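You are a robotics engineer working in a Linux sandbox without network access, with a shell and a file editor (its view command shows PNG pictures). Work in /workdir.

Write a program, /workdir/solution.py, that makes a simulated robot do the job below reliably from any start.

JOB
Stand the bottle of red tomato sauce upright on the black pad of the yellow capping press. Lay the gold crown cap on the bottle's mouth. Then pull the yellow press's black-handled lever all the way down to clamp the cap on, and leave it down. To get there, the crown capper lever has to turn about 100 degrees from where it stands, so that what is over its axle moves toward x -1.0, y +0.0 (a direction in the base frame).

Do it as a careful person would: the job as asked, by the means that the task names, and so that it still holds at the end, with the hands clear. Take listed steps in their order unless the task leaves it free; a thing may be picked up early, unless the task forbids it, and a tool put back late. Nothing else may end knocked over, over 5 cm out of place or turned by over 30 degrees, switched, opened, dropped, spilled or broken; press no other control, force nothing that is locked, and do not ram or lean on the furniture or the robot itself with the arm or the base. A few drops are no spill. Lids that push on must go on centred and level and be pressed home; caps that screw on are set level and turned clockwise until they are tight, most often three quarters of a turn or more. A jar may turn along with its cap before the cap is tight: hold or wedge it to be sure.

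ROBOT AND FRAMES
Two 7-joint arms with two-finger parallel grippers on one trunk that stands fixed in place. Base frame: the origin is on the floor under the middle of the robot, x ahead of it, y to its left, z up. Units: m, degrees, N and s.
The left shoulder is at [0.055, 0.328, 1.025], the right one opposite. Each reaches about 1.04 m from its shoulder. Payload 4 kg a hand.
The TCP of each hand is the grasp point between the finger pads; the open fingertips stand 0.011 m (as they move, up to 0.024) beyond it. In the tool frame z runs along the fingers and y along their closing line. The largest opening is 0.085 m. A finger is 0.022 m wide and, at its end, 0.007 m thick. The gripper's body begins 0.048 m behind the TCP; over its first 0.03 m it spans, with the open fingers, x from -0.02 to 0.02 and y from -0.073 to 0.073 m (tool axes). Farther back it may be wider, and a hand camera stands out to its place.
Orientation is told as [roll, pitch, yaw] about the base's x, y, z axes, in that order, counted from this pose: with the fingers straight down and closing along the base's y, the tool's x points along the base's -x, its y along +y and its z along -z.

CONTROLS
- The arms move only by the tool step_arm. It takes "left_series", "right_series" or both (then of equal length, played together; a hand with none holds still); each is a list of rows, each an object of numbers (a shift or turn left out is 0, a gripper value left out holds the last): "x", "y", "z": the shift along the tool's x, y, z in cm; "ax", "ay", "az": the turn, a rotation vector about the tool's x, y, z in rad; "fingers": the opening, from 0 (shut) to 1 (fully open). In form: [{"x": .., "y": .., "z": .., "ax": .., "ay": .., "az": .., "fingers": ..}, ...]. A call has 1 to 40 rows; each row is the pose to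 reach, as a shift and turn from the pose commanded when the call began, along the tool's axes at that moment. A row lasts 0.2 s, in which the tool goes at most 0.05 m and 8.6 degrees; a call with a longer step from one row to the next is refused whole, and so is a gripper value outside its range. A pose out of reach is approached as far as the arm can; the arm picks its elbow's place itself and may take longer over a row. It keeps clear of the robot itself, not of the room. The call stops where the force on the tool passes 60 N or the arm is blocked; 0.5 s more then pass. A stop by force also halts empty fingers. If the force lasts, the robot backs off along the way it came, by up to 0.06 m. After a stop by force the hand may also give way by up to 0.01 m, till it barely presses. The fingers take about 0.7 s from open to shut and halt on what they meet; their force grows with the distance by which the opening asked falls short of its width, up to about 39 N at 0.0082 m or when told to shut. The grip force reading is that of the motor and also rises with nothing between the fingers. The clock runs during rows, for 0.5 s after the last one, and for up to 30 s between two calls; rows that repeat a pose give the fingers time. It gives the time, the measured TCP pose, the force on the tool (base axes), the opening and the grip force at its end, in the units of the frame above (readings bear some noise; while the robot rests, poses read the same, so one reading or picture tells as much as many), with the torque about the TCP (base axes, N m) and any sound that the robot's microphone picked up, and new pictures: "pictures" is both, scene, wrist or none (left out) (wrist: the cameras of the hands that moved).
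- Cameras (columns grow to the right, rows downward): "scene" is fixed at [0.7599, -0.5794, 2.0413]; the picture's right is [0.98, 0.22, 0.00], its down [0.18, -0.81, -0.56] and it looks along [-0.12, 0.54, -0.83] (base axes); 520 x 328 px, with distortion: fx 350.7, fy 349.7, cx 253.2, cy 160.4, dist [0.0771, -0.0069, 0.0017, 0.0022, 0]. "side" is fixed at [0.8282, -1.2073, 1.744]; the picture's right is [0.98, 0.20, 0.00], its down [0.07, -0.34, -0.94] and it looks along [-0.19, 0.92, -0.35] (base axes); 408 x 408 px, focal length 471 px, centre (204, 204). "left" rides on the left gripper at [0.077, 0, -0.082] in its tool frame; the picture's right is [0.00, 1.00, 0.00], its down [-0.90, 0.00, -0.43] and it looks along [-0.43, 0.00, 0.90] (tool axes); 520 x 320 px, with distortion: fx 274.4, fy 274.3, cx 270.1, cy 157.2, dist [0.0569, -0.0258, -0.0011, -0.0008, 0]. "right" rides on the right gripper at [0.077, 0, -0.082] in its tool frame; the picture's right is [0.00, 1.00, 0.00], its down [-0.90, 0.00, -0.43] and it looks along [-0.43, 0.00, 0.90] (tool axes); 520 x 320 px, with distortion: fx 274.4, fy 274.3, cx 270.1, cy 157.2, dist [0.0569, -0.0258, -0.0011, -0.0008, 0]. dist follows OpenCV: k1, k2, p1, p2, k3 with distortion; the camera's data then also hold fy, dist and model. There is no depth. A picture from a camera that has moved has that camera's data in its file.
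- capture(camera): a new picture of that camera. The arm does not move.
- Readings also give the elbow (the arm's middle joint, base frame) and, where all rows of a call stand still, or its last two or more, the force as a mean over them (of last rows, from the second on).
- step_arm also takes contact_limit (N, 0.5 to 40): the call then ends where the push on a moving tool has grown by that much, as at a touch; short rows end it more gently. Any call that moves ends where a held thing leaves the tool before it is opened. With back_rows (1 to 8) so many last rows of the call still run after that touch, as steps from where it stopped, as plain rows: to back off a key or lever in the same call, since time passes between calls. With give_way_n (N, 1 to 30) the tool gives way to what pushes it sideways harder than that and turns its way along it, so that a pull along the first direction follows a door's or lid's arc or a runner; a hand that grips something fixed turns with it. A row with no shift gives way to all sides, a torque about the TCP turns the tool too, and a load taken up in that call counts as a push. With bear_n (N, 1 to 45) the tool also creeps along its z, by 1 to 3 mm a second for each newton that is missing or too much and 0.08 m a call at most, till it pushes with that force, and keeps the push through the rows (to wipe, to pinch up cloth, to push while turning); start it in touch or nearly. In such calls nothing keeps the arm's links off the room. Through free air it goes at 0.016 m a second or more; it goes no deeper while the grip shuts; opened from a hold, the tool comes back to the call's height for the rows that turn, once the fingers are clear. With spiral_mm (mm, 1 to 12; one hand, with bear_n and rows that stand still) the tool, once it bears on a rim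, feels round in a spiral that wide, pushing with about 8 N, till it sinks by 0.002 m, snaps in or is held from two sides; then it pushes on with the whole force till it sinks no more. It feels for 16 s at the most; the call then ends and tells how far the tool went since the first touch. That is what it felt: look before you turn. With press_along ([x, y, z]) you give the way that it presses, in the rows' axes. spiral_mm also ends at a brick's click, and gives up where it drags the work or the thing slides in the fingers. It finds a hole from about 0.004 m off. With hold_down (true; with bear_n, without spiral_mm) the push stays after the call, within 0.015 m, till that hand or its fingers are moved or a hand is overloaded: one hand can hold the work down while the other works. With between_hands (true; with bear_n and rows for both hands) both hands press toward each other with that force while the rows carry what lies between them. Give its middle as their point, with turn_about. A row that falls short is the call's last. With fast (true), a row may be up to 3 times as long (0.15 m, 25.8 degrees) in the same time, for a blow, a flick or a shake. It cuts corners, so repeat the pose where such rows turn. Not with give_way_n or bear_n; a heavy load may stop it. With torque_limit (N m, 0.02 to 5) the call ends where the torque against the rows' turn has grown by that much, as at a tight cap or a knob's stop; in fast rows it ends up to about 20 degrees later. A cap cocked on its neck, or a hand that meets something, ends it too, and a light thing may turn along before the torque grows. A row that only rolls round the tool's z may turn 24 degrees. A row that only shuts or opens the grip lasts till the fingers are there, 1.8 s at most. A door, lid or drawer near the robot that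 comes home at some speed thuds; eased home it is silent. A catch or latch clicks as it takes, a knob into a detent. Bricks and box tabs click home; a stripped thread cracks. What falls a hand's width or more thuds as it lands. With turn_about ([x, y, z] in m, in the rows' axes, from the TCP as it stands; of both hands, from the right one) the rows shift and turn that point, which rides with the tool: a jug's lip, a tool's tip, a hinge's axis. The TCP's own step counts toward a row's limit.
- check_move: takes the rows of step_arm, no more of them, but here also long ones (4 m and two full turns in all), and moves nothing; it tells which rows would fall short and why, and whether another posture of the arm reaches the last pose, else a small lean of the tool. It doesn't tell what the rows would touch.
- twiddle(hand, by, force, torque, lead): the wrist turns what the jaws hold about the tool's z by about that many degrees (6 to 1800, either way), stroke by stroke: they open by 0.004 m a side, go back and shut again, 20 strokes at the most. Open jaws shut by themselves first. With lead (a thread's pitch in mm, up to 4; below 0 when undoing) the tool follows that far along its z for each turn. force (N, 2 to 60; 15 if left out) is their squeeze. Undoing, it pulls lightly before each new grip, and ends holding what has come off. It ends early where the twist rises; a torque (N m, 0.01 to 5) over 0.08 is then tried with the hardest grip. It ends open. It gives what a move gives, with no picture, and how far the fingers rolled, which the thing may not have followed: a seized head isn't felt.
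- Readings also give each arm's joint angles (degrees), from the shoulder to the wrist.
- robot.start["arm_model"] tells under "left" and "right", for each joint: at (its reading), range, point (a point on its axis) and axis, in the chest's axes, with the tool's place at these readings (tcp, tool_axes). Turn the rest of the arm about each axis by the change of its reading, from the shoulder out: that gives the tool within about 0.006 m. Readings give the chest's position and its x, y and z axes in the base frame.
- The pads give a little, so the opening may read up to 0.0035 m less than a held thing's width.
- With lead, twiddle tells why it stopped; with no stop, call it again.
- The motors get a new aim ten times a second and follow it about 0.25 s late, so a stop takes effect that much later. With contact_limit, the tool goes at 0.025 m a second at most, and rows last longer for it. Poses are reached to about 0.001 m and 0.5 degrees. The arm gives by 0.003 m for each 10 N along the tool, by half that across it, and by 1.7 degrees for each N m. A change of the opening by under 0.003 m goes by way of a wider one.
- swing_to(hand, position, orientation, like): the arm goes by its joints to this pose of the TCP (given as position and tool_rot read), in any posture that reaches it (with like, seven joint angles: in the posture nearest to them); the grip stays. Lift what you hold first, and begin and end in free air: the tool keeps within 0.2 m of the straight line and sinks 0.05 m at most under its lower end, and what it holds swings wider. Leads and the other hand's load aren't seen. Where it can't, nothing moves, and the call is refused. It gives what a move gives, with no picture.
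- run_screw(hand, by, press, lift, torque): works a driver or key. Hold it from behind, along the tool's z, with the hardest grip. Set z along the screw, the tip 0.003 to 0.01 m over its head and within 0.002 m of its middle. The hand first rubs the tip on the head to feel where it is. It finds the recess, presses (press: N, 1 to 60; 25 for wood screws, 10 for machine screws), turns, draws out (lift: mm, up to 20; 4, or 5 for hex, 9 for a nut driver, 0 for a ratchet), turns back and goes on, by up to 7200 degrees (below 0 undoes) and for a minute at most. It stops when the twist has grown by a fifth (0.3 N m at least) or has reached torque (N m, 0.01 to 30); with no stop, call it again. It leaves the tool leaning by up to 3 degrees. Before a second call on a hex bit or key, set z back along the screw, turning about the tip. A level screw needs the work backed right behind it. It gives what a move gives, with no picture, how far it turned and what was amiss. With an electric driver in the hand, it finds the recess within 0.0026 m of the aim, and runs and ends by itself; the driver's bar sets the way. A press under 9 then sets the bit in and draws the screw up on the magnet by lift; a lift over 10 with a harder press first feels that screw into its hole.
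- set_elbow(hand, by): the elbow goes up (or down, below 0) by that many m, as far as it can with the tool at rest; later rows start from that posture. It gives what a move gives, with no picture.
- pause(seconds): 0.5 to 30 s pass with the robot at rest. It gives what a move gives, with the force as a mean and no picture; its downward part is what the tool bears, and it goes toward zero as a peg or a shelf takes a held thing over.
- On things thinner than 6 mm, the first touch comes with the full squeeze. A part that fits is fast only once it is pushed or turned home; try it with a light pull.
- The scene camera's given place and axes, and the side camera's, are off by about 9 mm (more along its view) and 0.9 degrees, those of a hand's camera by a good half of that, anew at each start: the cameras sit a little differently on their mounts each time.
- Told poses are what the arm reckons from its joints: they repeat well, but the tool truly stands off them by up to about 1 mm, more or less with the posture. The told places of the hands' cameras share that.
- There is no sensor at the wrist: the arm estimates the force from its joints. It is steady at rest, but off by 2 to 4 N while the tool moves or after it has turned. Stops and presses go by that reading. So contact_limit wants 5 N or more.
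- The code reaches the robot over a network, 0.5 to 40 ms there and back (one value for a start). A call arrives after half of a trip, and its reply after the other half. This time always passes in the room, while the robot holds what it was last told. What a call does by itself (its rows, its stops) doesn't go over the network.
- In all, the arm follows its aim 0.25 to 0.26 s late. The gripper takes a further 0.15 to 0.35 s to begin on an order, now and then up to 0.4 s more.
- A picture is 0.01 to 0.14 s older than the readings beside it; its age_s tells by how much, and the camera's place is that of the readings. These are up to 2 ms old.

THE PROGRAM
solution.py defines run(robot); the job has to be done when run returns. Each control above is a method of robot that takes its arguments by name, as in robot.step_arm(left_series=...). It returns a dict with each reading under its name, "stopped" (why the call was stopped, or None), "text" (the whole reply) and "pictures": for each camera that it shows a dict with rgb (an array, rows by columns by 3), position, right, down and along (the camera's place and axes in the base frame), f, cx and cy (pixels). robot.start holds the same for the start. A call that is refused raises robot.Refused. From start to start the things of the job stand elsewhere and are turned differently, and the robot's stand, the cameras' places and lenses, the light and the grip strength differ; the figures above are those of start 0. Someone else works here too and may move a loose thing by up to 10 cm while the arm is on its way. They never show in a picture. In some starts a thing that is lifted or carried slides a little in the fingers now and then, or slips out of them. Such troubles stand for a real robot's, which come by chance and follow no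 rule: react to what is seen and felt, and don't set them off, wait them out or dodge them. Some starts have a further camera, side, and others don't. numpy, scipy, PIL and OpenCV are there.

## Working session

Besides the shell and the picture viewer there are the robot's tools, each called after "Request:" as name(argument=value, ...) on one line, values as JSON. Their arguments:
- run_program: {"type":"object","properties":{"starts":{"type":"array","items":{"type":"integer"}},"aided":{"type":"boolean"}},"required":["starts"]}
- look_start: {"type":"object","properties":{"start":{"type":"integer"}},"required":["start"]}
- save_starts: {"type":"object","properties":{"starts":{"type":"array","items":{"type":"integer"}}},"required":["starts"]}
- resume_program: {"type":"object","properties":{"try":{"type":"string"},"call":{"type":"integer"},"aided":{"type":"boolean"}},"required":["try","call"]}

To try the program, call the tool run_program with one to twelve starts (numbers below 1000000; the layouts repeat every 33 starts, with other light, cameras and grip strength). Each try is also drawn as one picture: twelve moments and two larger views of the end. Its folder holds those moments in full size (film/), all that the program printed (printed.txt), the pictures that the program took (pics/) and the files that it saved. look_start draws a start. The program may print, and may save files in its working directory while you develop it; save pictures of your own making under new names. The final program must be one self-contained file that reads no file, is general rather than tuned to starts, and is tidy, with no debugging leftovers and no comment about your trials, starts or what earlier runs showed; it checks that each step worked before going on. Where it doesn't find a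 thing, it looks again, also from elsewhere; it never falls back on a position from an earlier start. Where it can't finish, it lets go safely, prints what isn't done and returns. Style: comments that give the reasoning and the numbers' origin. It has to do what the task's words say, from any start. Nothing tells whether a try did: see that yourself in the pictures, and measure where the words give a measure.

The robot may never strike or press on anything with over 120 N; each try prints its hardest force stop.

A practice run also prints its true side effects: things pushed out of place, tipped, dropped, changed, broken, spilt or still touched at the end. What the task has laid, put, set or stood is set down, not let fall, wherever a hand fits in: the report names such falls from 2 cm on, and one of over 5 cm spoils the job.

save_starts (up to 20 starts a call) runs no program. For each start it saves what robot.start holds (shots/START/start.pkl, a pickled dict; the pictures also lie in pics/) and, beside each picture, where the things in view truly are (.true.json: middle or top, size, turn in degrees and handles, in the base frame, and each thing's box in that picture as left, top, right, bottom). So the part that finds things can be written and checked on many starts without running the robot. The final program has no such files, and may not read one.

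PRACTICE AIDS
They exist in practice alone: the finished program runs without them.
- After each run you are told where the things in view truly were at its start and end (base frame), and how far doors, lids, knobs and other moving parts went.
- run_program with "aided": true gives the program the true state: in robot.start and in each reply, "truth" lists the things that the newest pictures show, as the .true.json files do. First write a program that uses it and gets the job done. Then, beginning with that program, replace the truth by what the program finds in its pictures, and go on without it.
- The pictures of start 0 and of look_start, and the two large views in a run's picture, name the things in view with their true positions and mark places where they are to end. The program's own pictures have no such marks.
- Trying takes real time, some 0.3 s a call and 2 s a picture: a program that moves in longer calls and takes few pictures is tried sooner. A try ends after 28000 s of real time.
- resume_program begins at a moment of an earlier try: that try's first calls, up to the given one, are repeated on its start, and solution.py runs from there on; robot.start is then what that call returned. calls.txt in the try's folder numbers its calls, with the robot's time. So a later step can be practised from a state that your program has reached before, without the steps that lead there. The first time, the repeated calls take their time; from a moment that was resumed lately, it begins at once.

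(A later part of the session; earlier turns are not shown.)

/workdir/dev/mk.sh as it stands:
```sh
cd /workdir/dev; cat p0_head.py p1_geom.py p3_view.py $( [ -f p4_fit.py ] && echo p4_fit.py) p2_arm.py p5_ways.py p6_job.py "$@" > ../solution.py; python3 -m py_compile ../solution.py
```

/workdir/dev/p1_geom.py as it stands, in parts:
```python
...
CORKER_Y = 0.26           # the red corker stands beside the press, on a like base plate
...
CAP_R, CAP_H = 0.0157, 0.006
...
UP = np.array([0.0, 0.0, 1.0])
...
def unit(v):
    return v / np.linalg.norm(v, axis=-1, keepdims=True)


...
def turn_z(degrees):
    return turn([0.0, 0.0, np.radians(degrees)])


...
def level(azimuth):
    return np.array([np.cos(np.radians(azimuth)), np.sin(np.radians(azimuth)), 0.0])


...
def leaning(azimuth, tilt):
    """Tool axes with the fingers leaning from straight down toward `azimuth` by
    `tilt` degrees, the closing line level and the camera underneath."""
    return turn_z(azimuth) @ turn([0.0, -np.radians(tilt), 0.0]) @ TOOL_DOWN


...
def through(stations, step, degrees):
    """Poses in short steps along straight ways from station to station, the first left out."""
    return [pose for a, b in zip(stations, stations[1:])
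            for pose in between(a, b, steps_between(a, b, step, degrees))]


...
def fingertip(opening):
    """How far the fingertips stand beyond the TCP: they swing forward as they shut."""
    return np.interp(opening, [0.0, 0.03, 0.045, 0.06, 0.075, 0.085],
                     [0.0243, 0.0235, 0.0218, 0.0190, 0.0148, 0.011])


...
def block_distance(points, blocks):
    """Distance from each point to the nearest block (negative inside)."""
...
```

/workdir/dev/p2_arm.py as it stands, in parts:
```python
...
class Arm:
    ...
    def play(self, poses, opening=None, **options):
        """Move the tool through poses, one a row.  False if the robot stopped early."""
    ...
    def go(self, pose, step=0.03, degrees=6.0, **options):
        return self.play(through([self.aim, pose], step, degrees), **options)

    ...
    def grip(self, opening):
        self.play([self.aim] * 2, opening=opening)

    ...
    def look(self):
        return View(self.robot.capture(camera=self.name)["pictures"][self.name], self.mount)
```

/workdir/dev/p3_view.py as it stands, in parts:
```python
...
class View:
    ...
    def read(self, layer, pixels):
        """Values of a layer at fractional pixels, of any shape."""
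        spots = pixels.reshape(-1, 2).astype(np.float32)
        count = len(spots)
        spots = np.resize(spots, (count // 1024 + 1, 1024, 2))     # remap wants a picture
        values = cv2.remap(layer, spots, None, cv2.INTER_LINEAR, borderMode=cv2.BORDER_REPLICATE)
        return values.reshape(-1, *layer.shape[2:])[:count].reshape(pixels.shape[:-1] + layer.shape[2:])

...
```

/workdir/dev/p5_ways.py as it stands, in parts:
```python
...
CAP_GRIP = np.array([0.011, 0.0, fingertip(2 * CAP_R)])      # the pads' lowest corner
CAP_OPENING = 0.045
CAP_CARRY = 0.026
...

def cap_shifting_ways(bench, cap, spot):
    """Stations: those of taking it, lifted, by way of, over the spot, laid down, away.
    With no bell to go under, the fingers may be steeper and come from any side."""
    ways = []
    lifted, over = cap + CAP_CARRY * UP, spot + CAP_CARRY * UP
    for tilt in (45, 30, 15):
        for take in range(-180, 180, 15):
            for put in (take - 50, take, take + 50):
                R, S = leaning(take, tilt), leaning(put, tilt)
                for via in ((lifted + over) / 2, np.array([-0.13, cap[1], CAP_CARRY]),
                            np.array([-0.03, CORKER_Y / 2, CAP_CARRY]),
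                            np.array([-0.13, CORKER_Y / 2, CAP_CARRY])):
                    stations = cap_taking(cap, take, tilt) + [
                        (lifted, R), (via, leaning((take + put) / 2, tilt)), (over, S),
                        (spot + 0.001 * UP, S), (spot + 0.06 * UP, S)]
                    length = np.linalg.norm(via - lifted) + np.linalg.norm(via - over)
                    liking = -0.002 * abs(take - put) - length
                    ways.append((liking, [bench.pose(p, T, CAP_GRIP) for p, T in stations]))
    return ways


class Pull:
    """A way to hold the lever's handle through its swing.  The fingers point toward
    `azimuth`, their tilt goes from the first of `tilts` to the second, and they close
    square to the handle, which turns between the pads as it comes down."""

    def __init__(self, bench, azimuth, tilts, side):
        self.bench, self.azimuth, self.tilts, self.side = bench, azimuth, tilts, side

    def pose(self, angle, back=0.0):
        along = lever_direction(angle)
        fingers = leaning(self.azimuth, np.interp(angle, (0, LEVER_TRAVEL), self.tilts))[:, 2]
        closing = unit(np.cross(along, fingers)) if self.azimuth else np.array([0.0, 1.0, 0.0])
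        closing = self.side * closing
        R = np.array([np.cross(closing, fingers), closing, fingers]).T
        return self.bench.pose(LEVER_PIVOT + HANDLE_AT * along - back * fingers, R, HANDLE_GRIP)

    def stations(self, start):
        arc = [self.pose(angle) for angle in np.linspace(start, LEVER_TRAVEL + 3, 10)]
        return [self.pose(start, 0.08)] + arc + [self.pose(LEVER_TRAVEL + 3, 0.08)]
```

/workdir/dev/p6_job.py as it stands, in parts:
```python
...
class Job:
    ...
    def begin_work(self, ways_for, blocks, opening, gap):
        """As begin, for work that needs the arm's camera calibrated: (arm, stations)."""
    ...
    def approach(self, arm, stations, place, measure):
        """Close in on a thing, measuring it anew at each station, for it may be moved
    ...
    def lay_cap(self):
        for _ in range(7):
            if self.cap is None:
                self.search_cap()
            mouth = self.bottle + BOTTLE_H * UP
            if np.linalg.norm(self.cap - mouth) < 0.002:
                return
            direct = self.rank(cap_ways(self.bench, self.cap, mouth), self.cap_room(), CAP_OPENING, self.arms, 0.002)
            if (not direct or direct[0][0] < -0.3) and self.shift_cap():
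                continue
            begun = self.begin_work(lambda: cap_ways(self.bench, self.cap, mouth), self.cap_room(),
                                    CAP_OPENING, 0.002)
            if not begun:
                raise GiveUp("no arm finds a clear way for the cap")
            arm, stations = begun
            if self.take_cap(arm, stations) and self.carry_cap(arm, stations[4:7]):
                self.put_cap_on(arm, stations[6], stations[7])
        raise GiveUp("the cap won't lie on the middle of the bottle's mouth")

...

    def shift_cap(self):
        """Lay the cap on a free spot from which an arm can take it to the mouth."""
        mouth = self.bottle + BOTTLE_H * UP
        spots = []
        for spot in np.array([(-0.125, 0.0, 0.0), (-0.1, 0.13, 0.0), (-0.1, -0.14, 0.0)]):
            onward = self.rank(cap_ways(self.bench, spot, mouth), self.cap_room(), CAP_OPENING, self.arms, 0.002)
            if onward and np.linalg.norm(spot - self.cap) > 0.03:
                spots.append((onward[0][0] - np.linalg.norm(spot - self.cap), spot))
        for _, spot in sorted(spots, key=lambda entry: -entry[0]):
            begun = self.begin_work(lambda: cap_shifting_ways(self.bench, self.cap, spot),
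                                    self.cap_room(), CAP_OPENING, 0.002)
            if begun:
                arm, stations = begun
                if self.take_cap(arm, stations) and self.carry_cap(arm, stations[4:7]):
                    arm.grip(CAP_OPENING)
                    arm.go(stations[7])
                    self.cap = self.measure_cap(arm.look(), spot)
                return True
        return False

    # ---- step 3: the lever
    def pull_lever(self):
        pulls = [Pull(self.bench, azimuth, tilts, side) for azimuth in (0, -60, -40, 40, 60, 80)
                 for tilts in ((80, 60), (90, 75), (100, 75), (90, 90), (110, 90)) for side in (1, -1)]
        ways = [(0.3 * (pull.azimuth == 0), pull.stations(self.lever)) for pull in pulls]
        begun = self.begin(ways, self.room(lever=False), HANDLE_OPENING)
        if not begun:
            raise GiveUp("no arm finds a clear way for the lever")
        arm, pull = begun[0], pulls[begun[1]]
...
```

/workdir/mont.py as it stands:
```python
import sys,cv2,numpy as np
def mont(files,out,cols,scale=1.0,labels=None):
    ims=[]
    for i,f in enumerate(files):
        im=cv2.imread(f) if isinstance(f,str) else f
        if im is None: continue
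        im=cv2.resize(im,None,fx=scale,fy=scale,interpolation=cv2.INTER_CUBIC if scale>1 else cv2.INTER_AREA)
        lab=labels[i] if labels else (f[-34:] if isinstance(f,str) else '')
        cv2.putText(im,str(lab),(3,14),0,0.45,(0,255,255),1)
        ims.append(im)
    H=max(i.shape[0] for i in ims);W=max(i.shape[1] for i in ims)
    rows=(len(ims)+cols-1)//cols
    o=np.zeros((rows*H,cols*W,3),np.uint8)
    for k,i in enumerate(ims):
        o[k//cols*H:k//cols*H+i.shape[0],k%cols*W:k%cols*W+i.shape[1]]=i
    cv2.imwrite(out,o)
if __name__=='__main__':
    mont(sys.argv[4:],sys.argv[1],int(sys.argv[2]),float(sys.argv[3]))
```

Request:
run_program(starts=[31,25], aided=true)

```text
start 31: the program ran to its end; ended at 35 s after 31 calls; force stops 0; side effects: none; picture: runs/009_start31/film.png
truly, at the start (base frame, m): sauce bottle middle [0.548, -0.148, 0.97], turned 28.0 degrees; capper bottle stand top [0.81, -0.089, 0.87], turned -135.0 degrees; crown cap middle [0.849, 0.0, 0.863], turned 127.0 degrees; first sauce bottle mouth top [0.548, -0.148, 1.08], turned 28.0 degrees; crown capper lever middle [0.817, -0.158, 1.407], turned to 0.0 degrees (shut 0.0, open 105.0); brass weight middle [0.45, -0.379, 0.891], turned -135.0 degrees; brass weight middle [0.4, -0.429, 0.883], turned -135.0 degrees; brass weight middle [0.361, -0.467, 0.878], turned -135.0 degrees; brass weight middle [0.33, -0.499, 0.874], turned -135.0 degrees; brass weight middle [0.301, -0.528, 0.871], turned -135.0 degrees; left balance pan middle [0.581, -0.602, 0.966], slid to 0.0 (shut 0.0, open 0.02); bottling bench label drawer middle [0.369, -0.496, 0.752], slid to 0.0 (shut 0.0, open 0.234); balance beam middle [0.493, -0.691, 0.934], turned to 0.0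 degrees (shut 0.0, open 8.0); soap block middle [0.188, -0.626, 0.879], turned -55.0 degrees
truly, at the end (base frame, m): sauce bottle middle [0.548, -0.148, 0.97], turned 28.0 degrees; capper bottle stand top [0.81, -0.089, 0.87], turned -135.0 degrees; crown cap middle [0.767, 0.043, 0.863], turned 126.0 degrees; first sauce bottle mouth top [0.548, -0.148, 1.08], turned 28.0 degrees; crown capper lever middle [0.817, -0.158, 1.407], turned to 0.0 degrees (shut 0.0, open 105.0); brass weight middle [0.45, -0.379, 0.891], turned -135.0 degrees; brass weight middle [0.4, -0.429, 0.883], turned -135.0 degrees; brass weight middle [0.361, -0.467, 0.878], turned -135.0 degrees; bottling bench cap drawer middle [0.68, -0.185, 0.752], slid to 0.0 (shut 0.0, open 0.234); brass weight middle [0.33, -0.499, 0.874], turned -135.0 degrees; bottling bench cork drawer middle [0.991, 0.126, 0.752], slid to 0.0 (shut 0.0, open 0.234); crown capper ram middle [0.81, -0.089, 1.243], slid to 0.0 (shut 0.0, open 0.088); brass weight middle [0.301, -0.528, 0.871], turned -135.0 degrees; cork middle [1.001, -0.204, 0.88], turned 137.0 degrees; cork middle [0.95, -0.264, 0.88], turned -75.0 degrees; cork middle [1.042, -0.183, 0.88], turned 24.0 degrees
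truly, parts that move: crown capper lever turns from 0 (shut) to 105 (open) degrees: 0 at the start, 0 to 0 on the way, 0 at the end; left balance pan slides from 0 (shut) to 20 (open) mm: 0 at the start, 0 to 0 on the way, 0 at the end; bottling bench label drawer slides from 0 (shut) to 234 (open) mm: 0 at the start, 0 to 0 on the way, 0 at the end; balance beam turns from 0 (shut) to 8 (open) degrees: 0 at the start, 0 to 0 on the way, 0 at the end; crown capper ram slides from 0 (shut) to 88 (open) mm: 0 at the start, 0 to 0 on the way, 0 at the end; bottle corker ram slides from 0 (shut) to 100 (open) mm: 0 at the start, 0 to 0 on the way, 0 at the end; bottling bench cork drawer slides from 0 (shut) to 234 (open) mm: 0 at the start, 0 to 0 on the way, 0 at the end; bottling bench cap drawer slides from 0 (shut) to 234 (open) mm: 0 at the start, 0 to 0 on the way, 0 at the end
[-0.0354  0.0905  0.    ]
end [-0.1178  0.1187  0.0062] [ 0.7 -3.   6.2]
[-0.1082  0.1167  0.    ]
[-0.12  0.12  0.  ] [-0.1103  0.1174  0.    ]
end [-0.1295  0.0006  0.0001] [2.7 0.1 5.5]
[-0.116   0.0792  0.    ]
[-0.13  0.    0.  ] [-0.116   0.0792  0.    ]
end [-0.1235  0.0628  0.006 ] [4.6 1.  8. ]
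[-0.1223  0.0643  0.    ]
[-0.125  0.06   0.   ] [-0.1237  0.0629  0.    ]

start 25: the program ran to its end; ended at 31 s after 30 calls; force stops 0; side effects: none; picture: runs/009_start25/film.png
truly, at the start (base frame, m): sauce bottle middle [0.716, -0.432, 0.97], turned -147.0 degrees; capper bottle stand top [0.846, -0.054, 0.87], turned -135.0 degrees; crown cap middle [0.914, 0.017, 0.863], turned 13.0 degrees; first sauce bottle mouth top [0.716, -0.432, 1.08], turned -147.0 degrees; crown capper lever middle [0.852, -0.123, 1.407], turned to 0.0 degrees (shut 0.0, open 105.0); brass weight middle [0.436, -0.393, 0.883], turned -135.0 degrees; brass weight middle [0.485, -0.344, 0.891], turned -135.0 degrees; brass weight middle [0.397, -0.432, 0.878], turned -135.0 degrees; brass weight middle [0.365, -0.464, 0.874], turned -135.0 degrees; brass weight middle [0.337, -0.492, 0.871], turned -135.0 degrees; brass weight middle [0.273, -0.485, 0.868], turned -135.0 degrees; left balance pan middle [0.616, -0.566, 0.966], slid to 0.0 (shut 0.0, open 0.02); soap block middle [0.223, -0.591, 0.879], turned -55.0 degrees; bottling bench label drawer middle [0.404, -0.46, 0.752], slid to 0.0 (shut 0.0, open 0.234); balance beam middle [0.528, -0.655, 0.934], turned to 0.0 degrees (shut 0.0, open 8.0); right balance pan middle [0.439, -0.743, 0.966], slid to 0.0 (shut 0.0, open 0.02)
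truly, at the end (base frame, m): sauce bottle middle [0.716, -0.432, 0.97], turned -147.0 degrees; capper bottle stand top [0.846, -0.054, 0.87], turned -135.0 degrees; crown cap middle [0.8, 0.072, 0.863], turned 5.0 degrees; first sauce bottle mouth top [0.716, -0.432, 1.08], turned -147.0 degrees; crown capper lever middle [0.852, -0.123, 1.407], turned to 0.0 degrees (shut 0.0, open 105.0); brass weight middle [0.436, -0.393, 0.883], turned -135.0 degrees; brass weight middle [0.485, -0.344, 0.891], turned -135.0 degrees; brass weight middle [0.397, -0.432, 0.878], turned -135.0 degrees; brass weight middle [0.365, -0.464, 0.874], turned -135.0 degrees; bottling bench cap drawer middle [0.715, -0.149, 0.752], slid to 0.0 (shut 0.0, open 0.234); brass weight middle [0.337, -0.492, 0.871], turned -135.0 degrees; bottling bench cork drawer middle [1.026, 0.162, 0.752], slid to 0.0 (shut 0.0, open 0.234); brass weight middle [0.273, -0.485, 0.868], turned -135.0 degrees; crown capper ram middle [0.846, -0.054, 1.243], slid to 0.0 (shut 0.0, open 0.088); cork middle [1.078, -0.148, 0.88], turned 24.0 degrees; left balance pan middle [0.616, -0.566, 0.966], slid to 0.0 (shut 0.0, open 0.02)
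truly, parts that move: crown capper lever turns from 0 (shut) to 105 (open) degrees: 0 at the start, 0 to 0 on the way, 0 at the end; left balance pan slides from 0 (shut) to 20 (open) mm: 0 at the start, 0 to 0 on the way, 0 at the end; bottling bench label drawer slides from 0 (shut) to 234 (open) mm: 0 at the start, 0 to 0 on the way, 0 at the end; balance beam turns from 0 (shut) to 8 (open) degrees: 0 at the start, 0 to 0 on the way, 0 at the end; right balance pan slides from 0 (shut) to 20 (open) mm: 0 at the start, 0 to 0 on the way, 0 at the end; crown capper ram slides from 0 (shut) to 88 (open) mm: 0 at the start, 0 to 0 on the way, 0 at the end; bottling bench cap drawer slides from 0 (shut) to 234 (open) mm: 0 at the start, 0 to 0 on the way, 0 at the end; bottling bench cork drawer slides from 0 (shut) to 234 (open) mm: 0 at the start, 0 to 0 on the way, 0 at the end
[-0.0021  0.0983  0.    ]
end [-0.1183  0.119   0.0052] [ 1.  -2.3  5.2]
[-0.1047  0.116   0.    ]
[-0.12  0.12  0.  ] [-0.1068  0.1167  0.    ]
end [-0.1295  0.002  -0.0002] [3.7 3.6 4.1]
[-0.1153  0.0502  0.    ]
[-0.13  0.    0.  ] [-0.1153  0.0502  0.    ]
end [-0.1209  0.0572  0.0054] [-1.7 -3.4  6.4]
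[-0.1202  0.0566  0.    ]
[-0.125  0.06   0.   ] [-0.1216  0.0566  0.    ]
```

```bash
cd /workdir/dev; python3 - <<'E'
s=open('p5_ways.py').read()
old=s[s.index("def cap_shifting_ways"):s.index("class Pull:")]
new='''def cap_sliding_ways(bench, cap, blocks):
    """Stations: look, fingertips on the cap, at the stroke's end, away.  A short stroke
    with the shut fingers brings a cap out of a corner and toward the bench's front."""
    front = np.array([-0.12, CORKER_Y / 2, 0.0])
    share = np.linspace(0, 1, 8)[:, None]
    strokes = []
    for direction in range(0, 360, 20):
        for length in (0.04, 0.07):
            end = cap + length * level(direction)
            room = block_distance(cap + share * (end - cap) + 0.003 * UP, blocks) - CAP_R
            if room.min() > min(room[0], 0.004) - 0.001 and end[0] > -0.15:
                strokes.append((1.5 * min(room[-1], 0.04) - np.linalg.norm(end - front), end))
    ways = []
    for gain, end in sorted(strokes, key=lambda stroke: -stroke[0])[:6]:
        lead = 0.003 * unit(end - cap)       # the fingertips creep ahead on the cap
        top = (CAP_H + 0.002) * UP
        for azimuth in range(-90, 91, 10):
            for tilt, roll in ((45, 0), (30, 0), (45, 180), (58, 180)):
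                R = leaning(azimuth, tilt) @ turn_z(roll)
                corner = np.array([0.011 if roll == 0 else -0.011, 0.0, fingertip(0.0)])
                points = [cap + 0.06 * UP - 0.03 * level(azimuth), cap - lead + top,
                          end + top, end + 0.06 * UP]
                ways.append((10 * gain, [bench.pose(p, R, corner) for p in points]))
    return ways


'''
s=s.replace(old,new)
s=s.replace("CAP_OPENING = 0.045","CAP_OPENING = 0.044")
open('p5_ways.py','w').write(s)
s=open('p6_job.py').read()
old=s[s.index("    def shift_cap(self):"):s.index("    # ---- step 3")]
new='''    def slide_cap(self):
        begun = self.begin_work(lambda: cap_sliding_ways(self.bench, self.cap, self.room()),
                                self.room(), 0.0, 0.001)
        if not begun:
            return False
        arm, (look, on, end, away) = begun
        shift = self.approach(arm, [look], self.cap, self.measure_cap)
        self.cap = None
        if shift is not None:
            arm.go((on[0] + shift, on[1]), step=0.012)
            # Under 8 N the rubber holds the cap better than the wood does.
            arm.play([arm.aim] * 5 + through([arm.aim, end], 0.006, 4.0), bear_n=8,
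                     press_along=(-UP @ on[1]).tolist())
            arm.aim = arm.pose
            arm.go(away, opening=0.0)
            arm.grip(CAP_OPENING)
            arm.look()
        return True

'''
s=s.replace(old,new)
s=s.replace("if (not direct or direct[0][0] < -0.3) and self.shift_cap():","if not direct and self.slide_cap():")
open('p6_job.py','w').write(s)
s=open('dev_truth.py').read()
s=s.replace("shift_cap","slide_cap")
open('dev_truth.py','w').write(s)
E
sh mk.sh dev_log.py dev_truth.py
```

```text
(no output)
```

Request:
run_program(starts=[1,6,22,30], aided=true)

```text
start 1: the program ran to its end; ended at 242 s after 162 calls; force stops 2, the hardest at 71 N; side effects: none; picture: runs/010_start1/film.png
truly, at the start (base frame, m): sauce bottle middle [0.616, -0.115, 0.97], turned 1.0 degrees; capper bottle stand top [0.81, -0.089, 0.87], turned -135.0 degrees; crown cap middle [0.889, 0.22, 0.863], turned 128.0 degrees; first sauce bottle mouth top [0.616, -0.115, 1.08], turned 1.0 degrees; crown capper lever middle [0.817, -0.158, 1.407], turned to 0.0 degrees (shut 0.0, open 105.0); brass weight middle [0.45, -0.379, 0.891], turned -135.0 degrees; brass weight middle [0.4, -0.429, 0.883], turned -135.0 degrees; brass weight middle [0.361, -0.467, 0.878], turned -135.0 degrees; brass weight middle [0.33, -0.499, 0.874], turned -135.0 degrees; brass weight middle [0.301, -0.528, 0.871], turned -135.0 degrees; left balance pan middle [0.581, -0.602, 0.966], slid to 0.0 (shut 0.0, open 0.02); bottling bench label drawer middle [0.369, -0.496, 0.752], slid to 0.0 (shut 0.0, open 0.234); balance beam middle [0.493, -0.691, 0.934], turned to 0.0 degrees (shut 0.0, open 8.0); soap block middle [0.188, -0.626, 0.879], turned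 -55.0 degrees
truly, at the end (base frame, m): sauce bottle middle [0.81, -0.089, 0.98], turned 1.0 degrees; capper bottle stand top [0.81, -0.089, 0.87], turned -135.0 degrees; crown cap middle [6.47, 47.836, -99.997], turned 129.0 degrees; first sauce bottle mouth top [0.81, -0.089, 1.09], turned 1.0 degrees; crown capper lever middle [0.683, -0.024, 1.247], turned to 103.2 degrees (shut 0.0, open 105.0); brass weight middle [0.45, -0.379, 0.891], turned -135.0 degrees; brass weight middle [0.4, -0.429, 0.883], turned -135.0 degrees; brass weight middle [0.361, -0.467, 0.878], turned -135.0 degrees; brass weight middle [0.33, -0.499, 0.874], turned -135.0 degrees; brass weight middle [0.301, -0.528, 0.871], turned -135.0 degrees; left balance pan middle [0.581, -0.602, 0.966], slid to 0.0 (shut 0.0, open 0.02); bottling bench label drawer middle [0.369, -0.496, 0.752], slid to 0.0 (shut 0.0, open 0.234); balance beam middle [0.493, -0.691, 0.934], turned to 0.0 degrees (shut 0.0, open 8.0); soap block middle [0.188, -0.626, 0.879], turned -55.0 degrees
truly, parts that move: crown capper lever turns from 0 (shut) to 105 (open) degrees: 0 at the start, 0 to 103.7 on the way, 103.2 at the end; left balance pan slides from 0 (shut) to 20 (open) mm: 0 at the start, 0 to 0 on the way, 0 at the end; bottling bench label drawer slides from 0 (shut) to 234 (open) mm: 0 at the start, 0 to 0 on the way, 0 at the end; balance beam turns from 0 (shut) to 8 (open) degrees: 0 at the start, 0 to 0 on the way, 0 at the end; crown capper ram slides from 0 (shut) to 88 (open) mm: 0 at the start, 0 to 86.9 on the way, 86.5 at the end; bottling bench cap drawer slides from 0 (shut) to 234 (open) mm: 0 at the start, 0 to 0 on the way, 0 at the end; bottle corker ram slides from 0 (shut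) to 100 (open) mm: 0 at the start, 0 to 0 on the way, 0 at the end; bottle corker lever turns from 0 (shut) to 105 (open) degrees: 0 at the start, 0 to 0 on the way, 0 at the end
#20 t=30 calibrate -> None (0.5s)
bottle [-0.1188 -0.1556  0.    ]
#28 t=46 begin_work -> right (1.5s)
#29 t=46 measure_bottle -> [-0.1188 -0.1556  0.    ] (0.0s)
#31 t=48 measure_bottle -> [-0.1188 -0.1556  0.    ] (0.0s)
#33 t=50 measure_bottle -> [-0.1188 -0.1556  0.    ] (0.0s)
   force [0.  0.8 1.2] 0.0853
   force [ 0.   1.7 -5.6] 0.0616
   force [-0.6  1.5 -5.3] 0.0616
   STOP #43 t=65 stand_bottle/carry_bottle/set_down/shift stopped in row 10 (right hand): the force on the tool changed by as much as was asked; the commanded pose now  [[0.5, 1.1, -1.7]]
#47 t=70 measure_bottle -> [0.   0.   0.01] (0.0s)
cap [-0.1626  0.2744  0.    ]
#70 t=109 calibrate -> None (0.9s)
#78 t=126 begin_work -> left (1.6s)
#79 t=126 measure_cap -> [-0.1626  0.2744  0.    ] (0.0s)
#81 t=128 measure_cap -> [-0.1626  0.2744  0.    ] (0.0s)
#83 t=129 measure_cap -> [-0.1626  0.2744  0.    ] (0.0s)
#100 t=147 measure_cap -> [-0.0007  0.0007  0.23  ] (0.0s)
96:-0 97:2 98:7 99:14 100:1 101:2 102:2 103:1 104:7 105:13 106:19 107:23 108:28 109:34    STOP #152 t=226 w/pull_lever stopped in row 1 (right hand): the force on the tool passed its limit at 71 N (the readings are from after the [[-5.3, -1.9, -0.5]]
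110:4 111:47    STOP #158 t=233 w/pull_lever stopped in row 2 (right hand): the force on the tool passed its limit at 60 N (the readings are from after the [[-1.6, -0.2, -3.9]]
#159 t=233 pull_lever -> None (0.6s)
pull 80 (90, 75) -1 [45.0, 84.8, 103.2]

start 6: the program ran to its end; ended at 172 s after 145 calls; force stops 0; side effects: none; picture: runs/010_start6/film.png
truly, at the start (base frame, m): sauce bottle middle [0.296, -0.565, 0.97], turned -39.0 degrees; capper bottle stand top [0.56, -0.686, 0.87], turned 180.0 degrees; crown cap middle [0.498, -0.556, 0.863], turned 174.0 degrees; first sauce bottle mouth top [0.296, -0.565, 1.08], turned -39.0 degrees; crown capper lever middle [0.516, -0.74, 1.407], turned to 0.0 degrees (shut 0.0, open 105.0); brass weight middle [0.1, -0.636, 0.891], turned 180.0 degrees; brass weight middle [0.03, -0.636, 0.883], turned -180.0 degrees; left balance pan middle [0.035, -0.886, 0.966], slid to 0.0 (shut 0.0, open 0.02); brass weight middle [-0.025, -0.636, 0.878], turned 180.0 degrees; brass weight middle [-0.07, -0.636, 0.874], turned 180.0 degrees; balance beam middle [-0.09, -0.887, 0.934], turned to 0.0 degrees (shut 0.0, open 8.0); crown capper ram middle [0.56, -0.686, 1.243], slid to 0.0 (shut 0.0, open 0.088); bottling bench label drawer middle [-0.04, -0.661, 0.752], slid to 0.0 (shut 0.0, open 0.234); bottling bench cap drawer middle [0.4, -0.661, 0.752], slid to 0.0 (shut 0.0, open 0.234)
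truly, at the end (base frame, m): sauce bottle middle [0.56, -0.686, 0.98], turned -13.0 degrees; capper bottle stand top [0.56, -0.686, 0.87], turned 180.0 degrees; crown cap middle [38.45, 29.2, -99.997], turned 166.0 degrees; first sauce bottle mouth top [0.56, -0.686, 1.09], turned -13.0 degrees; crown capper lever middle [0.516, -0.549, 1.247], turned to 103.2 degrees (shut 0.0, open 105.0); brass weight middle [0.1, -0.636, 0.891], turned 180.0 degrees; brass weight middle [0.03, -0.636, 0.883], turned -180.0 degrees; left balance pan middle [0.035, -0.886, 0.966], slid to 0.0 (shut 0.0, open 0.02); brass weight middle [-0.025, -0.636, 0.878], turned 180.0 degrees; brass weight middle [-0.07, -0.636, 0.874], turned 180.0 degrees; balance beam middle [-0.09, -0.887, 0.934], turned to 0.0 degrees (shut 0.0, open 8.0); crown capper ram middle [0.56, -0.686, 1.156], slid to 0.0865 (shut 0.0, open 0.088); bottling bench label drawer middle [-0.04, -0.661, 0.752], slid to 0.0 (shut 0.0, open 0.234); bottling bench cap drawer middle [0.4, -0.661, 0.752], slid to 0.0 (shut 0.0, open 0.234)
truly, parts that move: crown capper lever turns from 0 (shut) to 105 (open) degrees: 0 at the start, 0 to 103.5 on the way, 103.2 at the end; left balance pan slides from 0 (shut) to 20 (open) mm: 0 at the start, 0 to 0 on the way, 0 at the end; balance beam turns from 0 (shut) to 8 (open) degrees: 0 at the start, 0 to 0 on the way, 0 at the end; crown capper ram slides from 0 (shut) to 88 (open) mm: 0 at the start, 0 to 86.8 on the way, 86.5 at the end; bottling bench label drawer slides from 0 (shut) to 234 (open) mm: 0 at the start, 0 to 0 on the way, 0 at the end; bottling bench cap drawer slides from 0 (shut) to 234 (open) mm: 0 at the start, 0 to 0 on the way, 0 at the end; bottle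 corker ram slides from 0 (shut) to 100 (open) mm: 0 at the start, 0 to 0 on the way, 0 at the end; bottle corker lever turns from 0 (shut) to 105 (open) degrees: 0 at the start, 0 to 0 on the way, 0 at the end
   REFUSED swing_to find_press/w/calibrate/begin/swing/swing it found no way there; nothing moved
#21 t=31 calibrate -> None (0.7s)
bottle [-0.121 -0.264  0.   ]
#28 t=41 begin_work -> right (1.1s)
#29 t=41 measure_bottle -> [-0.121 -0.264  0.   ] (0.0s)
#31 t=43 measure_bottle -> [-0.121 -0.264  0.   ] (0.0s)
#33 t=45 measure_bottle -> [-0.121 -0.264  0.   ] (0.0s)
   force [-0.7  0.9  0.3] 0.0853
   force [-1.1  0.3 -5.7] 0.0611
   force [-0.8  0.7 -5.7] 0.0601
   STOP #43 t=60 stand_bottle/carry_bottle/set_down/shift stopped in row 10 (right hand): the force on the tool changed by as much as was asked; the commanded pose now  [[0.4, -1.0, -4.1]]
   STOP #44 t=61 stand_bottle/carry_bottle/set_down/shift stopped in row 2 (right hand): the force on the tool changed by as much as was asked; the commanded pose now l [[-0.2, -0.3, -2.8]]
#47 t=65 measure_bottle -> [0.   0.   0.01] (0.0s)
cap [-0.13  -0.062  0.   ]
#51 t=71 begin_work -> right (1.1s)
#52 t=71 measure_cap -> [-0.13  -0.062  0.   ] (0.0s)
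#54 t=72 measure_cap -> [-0.13  -0.062  0.   ] (0.0s)
#56 t=74 measure_cap -> [-0.13  -0.062  0.   ] (0.0s)
cap [-0.122 -0.05   0.   ]
#67 t=84 begin_work -> right (1.2s)
#68 t=84 measure_cap -> [-0.122 -0.05   0.   ] (0.0s)
#70 t=86 measure_cap -> [-0.122 -0.05   0.   ] (0.0s)
#72 t=87 measure_cap -> [-0.122 -0.05   0.   ] (0.0s)
#89 t=102 measure_cap -> [0.001 0.    0.23 ] (0.0s)
96:2 97:2 98:2 99:7 100:15 101:22 102:2 103:3 104:3 105:4 106:11 107:20 108:28 109:36 #140 t=162 pull_lever -> None (0.5s)
pull 0 (110, 90) -1 [43.5, 83.1, 103.2]

start 22: the program ran to its end; ended at 91 s after 70 calls; force stops 0; side effects: none; picture: runs/010_start22/film.png
truly, at the start (base frame, m): sauce bottle middle [0.632, -0.193, 0.97], turned 99.0 degrees; capper bottle stand top [0.736, 0.16, 0.87], turned -90.0 degrees; crown cap middle [0.934, 0.392, 0.863], turned 179.0 degrees; first sauce bottle mouth top [0.632, -0.193, 1.08], turned 99.0 degrees; crown capper lever middle [0.79, 0.116, 1.407], turned to 0.0 degrees (shut 0.0, open 105.0); brass weight middle [0.686, -0.3, 0.891], turned -90.0 degrees; brass weight middle [0.686, -0.37, 0.883], turned -90.0 degrees; brass weight middle [0.686, -0.425, 0.878], turned -90.0 degrees; crown capper ram middle [0.736, 0.16, 1.243], slid to 0.0 (shut 0.0, open 0.088); brass weight middle [0.686, -0.47, 0.874], turned -90.0 degrees; brass weight middle [0.686, -0.51, 0.871], turned -90.0 degrees
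truly, at the end (base frame, m): sauce bottle middle [0.736, 0.161, 0.98], turned 110.0 degrees; capper bottle stand top [0.736, 0.16, 0.87], turned -90.0 degrees; crown cap middle [0.934, 0.392, 0.863], turned 179.0 degrees; first sauce bottle mouth top [0.736, 0.161, 1.09], turned 110.0 degrees; crown capper lever middle [0.79, 0.116, 1.407], turned to 0.0 degrees (shut 0.0, open 105.0); crown capper ram middle [0.736, 0.16, 1.243], slid to 0.0 (shut 0.0, open 0.088); bottling bench cap drawer middle [0.711, 0.0, 0.752], slid to 0.0 (shut 0.0, open 0.234); cork middle [0.959, 0.135, 0.88], turned -30.0 degrees; cork middle [0.952, 0.214, 0.88], turned -178.0 degrees; cork middle [0.967, 0.258, 0.88], turned 69.0 degrees; brass weight middle [0.686, -0.3, 0.891], turned -90.0 degrees; cork middle [0.999, 0.129, 0.88], turned 8.0 degrees; cork middle [0.993, 0.212, 0.88], turned -113.0 degrees; brass weight middle [0.686, -0.37, 0.883], turned -90.0 degrees; cork middle [0.969, 0.289, 0.88], turned 63.0 degrees; cork middle [0.962, 0.324, 0.88], turned 105.0 degrees
truly, parts that move: crown capper lever turns from 0 (shut) to 105 (open) degrees: 0 at the start, 0 to 0 on the way, 0 at the end; crown capper ram slides from 0 (shut) to 88 (open) mm: 0 at the start, 0 to 0 on the way, 0 at the end; bottle corker ram slides from 0 (shut) to 100 (open) mm: 0 at the start, 0 to 0 on the way, 0 at the end; bottling bench cap drawer slides from 0 (shut) to 234 (open) mm: 0 at the start, 0 to 0 on the way, 0 at the end; bottle corker lever turns from 0 (shut) to 105 (open) degrees: 0 at the start, 0 to 0 on the way, 0 at the end; bottling bench label drawer slides from 0 (shut) to 234 (open) mm: 0 at the start, 0 to 0 on the way, 0 at the end; left balance pan slides from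 0 (shut) to 20 (open) mm: 0 at the start, 0 to 0 on the way, 0 at the end; balance beam turns from 0 (shut) to 8 (open) degrees: 0 at the start, 0 to 0 on the way, 0 at the end
#15 t=23 calibrate -> None (0.7s)
bottle [-0.104 -0.353  0.   ]
#22 t=33 begin_work -> left (2.1s)
#23 t=33 measure_bottle -> [-0.104 -0.353  0.   ] (0.0s)
#25 t=35 measure_bottle -> [-0.104 -0.353  0.   ] (0.0s)
#27 t=37 measure_bottle -> [-0.104 -0.353  0.   ] (0.0s)
   force [ 1.  -4.9  2. ] 0.0853
   force [ 1.  -3.8  5.4] 0.0612
   STOP #33 t=45 stand_bottle/carry_bottle/set_down/shift stopped in row 3 (left hand): the force on the tool changed by as much as was asked; the commanded pose now li [[-0.5, -0.4, 0.1]]
   STOP #34 t=46 stand_bottle/carry_bottle/set_down/shift stopped in row 3 (left hand): the force on the tool changed by as much as was asked; the commanded pose now li [[0.0, -0.2, 0.5]]
   force [ 1.3  0.8 -5.9] 0.0612
   force [ 0.1  0.1 -6. ] 0.0608
   STOP #41 t=58 stand_bottle/carry_bottle/set_down/shift stopped in row 12 (left hand): the force on the tool changed by as much as was asked; the commanded pose now l [[0.4, 0.0, -2.2]]
   STOP #42 t=60 stand_bottle/carry_bottle/set_down/shift stopped in row 3 (left hand): the force on the tool changed by as much as was asked; the commanded pose now li [[-0.4, 0.8, -3.5]]
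#45 t=63 measure_bottle -> [-0.002  0.001  0.01 ] (0.0s)
#49 t=71 begin_work -> left (0.8s)
#50 t=71 measure_bottle -> [-0.002  0.001  0.01 ] (0.0s)
#52 t=73 measure_bottle -> [-0.002  0.001  0.01 ] (0.0s)
#54 t=75 measure_bottle -> [-0.002  0.001  0.01 ] (0.0s)
   force [-0.8  0.9 -0.8] 0.0853
   force [-0.1  0.2 -7.4] 0.0616
   force [-0.2  0.1 -7.1] 0.0616
   STOP #64 t=86 stand_bottle/carry_bottle/set_down/shift stopped in row 5 (left hand): the force on the tool changed by as much as was asked; the commanded pose now li [[1.2, 1.4, -2.1]]
#68 t=91 measure_bottle -> [0.    0.001 0.01 ] (0.0s)
cap [0.198 0.232 0.   ]
#70 t=91 begin_work -> None (0.3s)
#70 t=91 slide_cap -> False (0.3s)
#70 t=91 begin_work -> None (0.4s)
GIVEUP no arm finds a clear way for the cap

start 30: the program ran to its end; ended at 220 s after 172 calls; force stops 0; side effects: none; picture: runs/010_start30/film.png
truly, at the start (base frame, m): sauce bottle middle [0.89, -0.354, 0.97], turned -45.0 degrees; capper bottle stand top [0.846, -0.054, 0.87], turned -135.0 degrees; crown cap middle [0.943, 0.013, 0.863], turned -171.0 degrees; first sauce bottle mouth top [0.89, -0.354, 1.08], turned -45.0 degrees; crown capper lever middle [0.852, -0.123, 1.407], turned to 0.0 degrees (shut 0.0, open 105.0); brass weight middle [0.436, -0.393, 0.883], turned -135.0 degrees; brass weight middle [0.485, -0.344, 0.891], turned -135.0 degrees; brass weight middle [0.397, -0.432, 0.878], turned -135.0 degrees; brass weight middle [0.365, -0.464, 0.874], turned -135.0 degrees; brass weight middle [0.337, -0.492, 0.871], turned -135.0 degrees; brass weight middle [0.273, -0.485, 0.868], turned -135.0 degrees; left balance pan middle [0.616, -0.566, 0.966], slid to 0.0 (shut 0.0, open 0.02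); soap block middle [0.223, -0.591, 0.879], turned -55.0 degrees; bottling bench label drawer middle [0.404, -0.46, 0.752], slid to 0.0 (shut 0.0, open 0.234); balance beam middle [0.528, -0.655, 0.934], turned to 0.0 degrees (shut 0.0, open 8.0); right balance pan middle [0.439, -0.743, 0.966], slid to 0.0 (shut 0.0, open 0.02)
truly, at the end (base frame, m): sauce bottle middle [0.848, -0.052, 0.98], turned -25.0 degrees; capper bottle stand top [0.846, -0.054, 0.87], turned -135.0 degrees; crown cap middle [0.943, 0.013, 0.863], turned -171.0 degrees; first sauce bottle mouth top [0.848, -0.052, 1.09], turned -25.0 degrees; crown capper lever middle [0.852, -0.123, 1.407], turned to 0.0 degrees (shut 0.0, open 105.0); bottling bench cap drawer middle [0.715, -0.149, 0.752], slid to 0.0 (shut 0.0, open 0.234); crown capper ram middle [0.846, -0.054, 1.243], slid to 0.0 (shut 0.0, open 0.088); cork middle [1.01, -0.262, 0.88], turned -37.0 degrees; cork middle [1.078, -0.148, 0.88], turned 24.0 degrees; cork middle [1.064, -0.199, 0.88], turned -158.0 degrees; cork middle [1.102, -0.128, 0.88], turned 18.0 degrees; brass weight middle [0.485, -0.344, 0.891], turned -135.0 degrees; cork middle [1.121, -0.098, 0.88], turned 60.0 degrees; cork middle [1.032, -0.286, 0.88], turned -35.0 degrees; cork middle [1.058, -0.252, 0.88], turned 52.0 degrees; wooden tray middle [1.086, -0.209, 0.885], turned -135.0 degrees
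truly, parts that move: crown capper lever turns from 0 (shut) to 105 (open) degrees: 0 at the start, 0 to 0 on the way, 0 at the end; left balance pan slides from 0 (shut) to 20 (open) mm: 0 at the start, 0 to 0 on the way, 0 at the end; bottling bench label drawer slides from 0 (shut) to 234 (open) mm: 0 at the start, 0 to 0 on the way, 0 at the end; balance beam turns from 0 (shut) to 8 (open) degrees: 0 at the start, 0 to 0 on the way, 0 at the end; right balance pan slides from 0 (shut) to 20 (open) mm: 0 at the start, 0 to 0 on the way, 0 at the end; crown capper ram slides from 0 (shut) to 88 (open) mm: 0 at the start, 0 to 0 on the way, 0 at the end; bottle corker ram slides from 0 (shut) to 100 (open) mm: 0 at the start, 0 to 0 on the way, 0 at the end; bottling bench cap drawer slides from 0 (shut) to 234 (open) mm: 0 at the start, 0 to 0 on the way, 0 at the end
t=125 measure_bottle -> [-0.      0.0028  0.01  ] (0.0s)
#93 t=127 measure_bottle -> [-0.      0.0028  0.01  ] (0.0s)
#95 t=129 measure_bottle -> [-0.      0.0028  0.01  ] (0.0s)
   force [0.9 0.  0.6] 0.0853
   force [ 0.2  0.5 -6.4] 0.0605
   force [ 0.1 -0.1 -7.1] 0.0605
   STOP #105 t=142 stand_bottle/carry_bottle/set_down/shift stopped in row 5 (right hand): the force on the tool changed by as much as was asked; the commanded pose now l [[0.9, -2.0, -3.3]]
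#109 t=147 measure_bottle -> [-0.0007  0.0021  0.01  ] (0.0s)
#111 t=150 begin_work -> right (0.6s)
#112 t=150 measure_bottle -> [-0.0007  0.0021  0.01  ] (0.0s)
#114 t=151 measure_bottle -> [-0.0007  0.0021  0.01  ] (0.0s)
#116 t=154 measure_bottle -> [-0.0007  0.0021  0.01  ] (0.0s)
   force [-0.9  1.5  0.6] 0.0848
   force [-2.1  0.9 -5.5] 0.0605
   force [-1.3  1.4 -5.6] 0.0605
   STOP #126 t=166 stand_bottle/carry_bottle/set_down/shift stopped in row 5 (right hand): the force on the tool changed by as much as was asked; the commanded pose now l [[-1.4, 0.3, -1.5]]
#130 t=172 measure_bottle -> [-0.      0.0028  0.01  ] (0.0s)
#132 t=174 begin_work -> right (0.5s)
#133 t=174 measure_bottle -> [-0.      0.0028  0.01  ] (0.0s)
#135 t=177 measure_bottle -> [-0.      0.0028  0.01  ] (0.0s)
#137 t=179 measure_bottle -> [-0.      0.0028  0.01  ] (0.0s)
   force [ 0.1  0.2 -1.2] 0.0848
   force [ 1.6 -1.  -6.8] 0.0609
   force [ 0.9 -0.7 -6.7] 0.0609
   STOP #147 t=191 stand_bottle/carry_bottle/set_down/shift stopped in row 5 (right hand): the force on the tool changed by as much as was asked; the commanded pose now l [[0.6, 0.5, -3.3]]
   STOP #148 t=192 stand_bottle/carry_bottle/set_down/shift stopped in row 2 (right hand): the force on the tool changed by as much as was asked; the commanded pose now l [[0.2, 0.4, -1.5]]
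#151 t=196 measure_bottle -> [-0.0007  0.0021  0.01  ] (0.0s)
#153 t=199 begin_work -> right (0.5s)
#154 t=199 measure_bottle -> [-0.0007  0.0021  0.01  ] (0.0s)
#156 t=201 measure_bottle -> [-0.0007  0.0021  0.01  ] (0.0s)
#158 t=203 measure_bottle -> [-0.0007  0.0021  0.01  ] (0.0s)
   force [-0.7 -0.6 -0.3] 0.0853
   force [ 0.5 -1.3 -7. ] 0.0609
   force [ 1.6 -1.3 -6.1] 0.0609
   STOP #168 t=215 stand_bottle/carry_bottle/set_down/shift stopped in row 5 (right hand): the force on the tool changed by as much as was asked; the commanded pose now l [[-0.8, 0.3, -1.2]]
#172 t=220 measure_bottle -> [-0.      0.0028  0.01  ] (0.0s)
GIVEUP the bottle won't stand on the middle of the pad
```

```bash
cd /workdir; cat > sh.py <<'E'
import pickle,sys,cv2,re
from mont import mont
def load(run): return pickle.load(open(f'/workdir/runs/{run}/pics.pkl','rb'))
if __name__=='__main__':
    pat,cols,scale=sys.argv[1],int(sys.argv[2]),float(sys.argv[3]);ims=[];labs=[]
    for run in sys.argv[4:]:
        for p in load(run)['pics']:
            if re.search(pat,'%s %s #%d;'%(p['tag'],p['cam'],p['n'])):
                im=p['pic']['rgb'][...,::-1].copy()
                if p['pic']['down'][2]>0.3: im=cv2.rotate(im,cv2.ROTATE_180)
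                ims.append(im);labs.append('%s #%d %s'%(run[9:],p['n'],p['tag'].replace('/look','')[-30:]))
    mont(ims,'/workdir/v/a.png',cols,scale,labs)
E
python3 sh.py 'calibrate' 4 0.9 010_start22 010_start6 010_start1; cp v/a.png v/b.png; python3 sh.py 'lay_cap.*(left|right)' 4 0.9 010_start6
```

```text
(no output)
```

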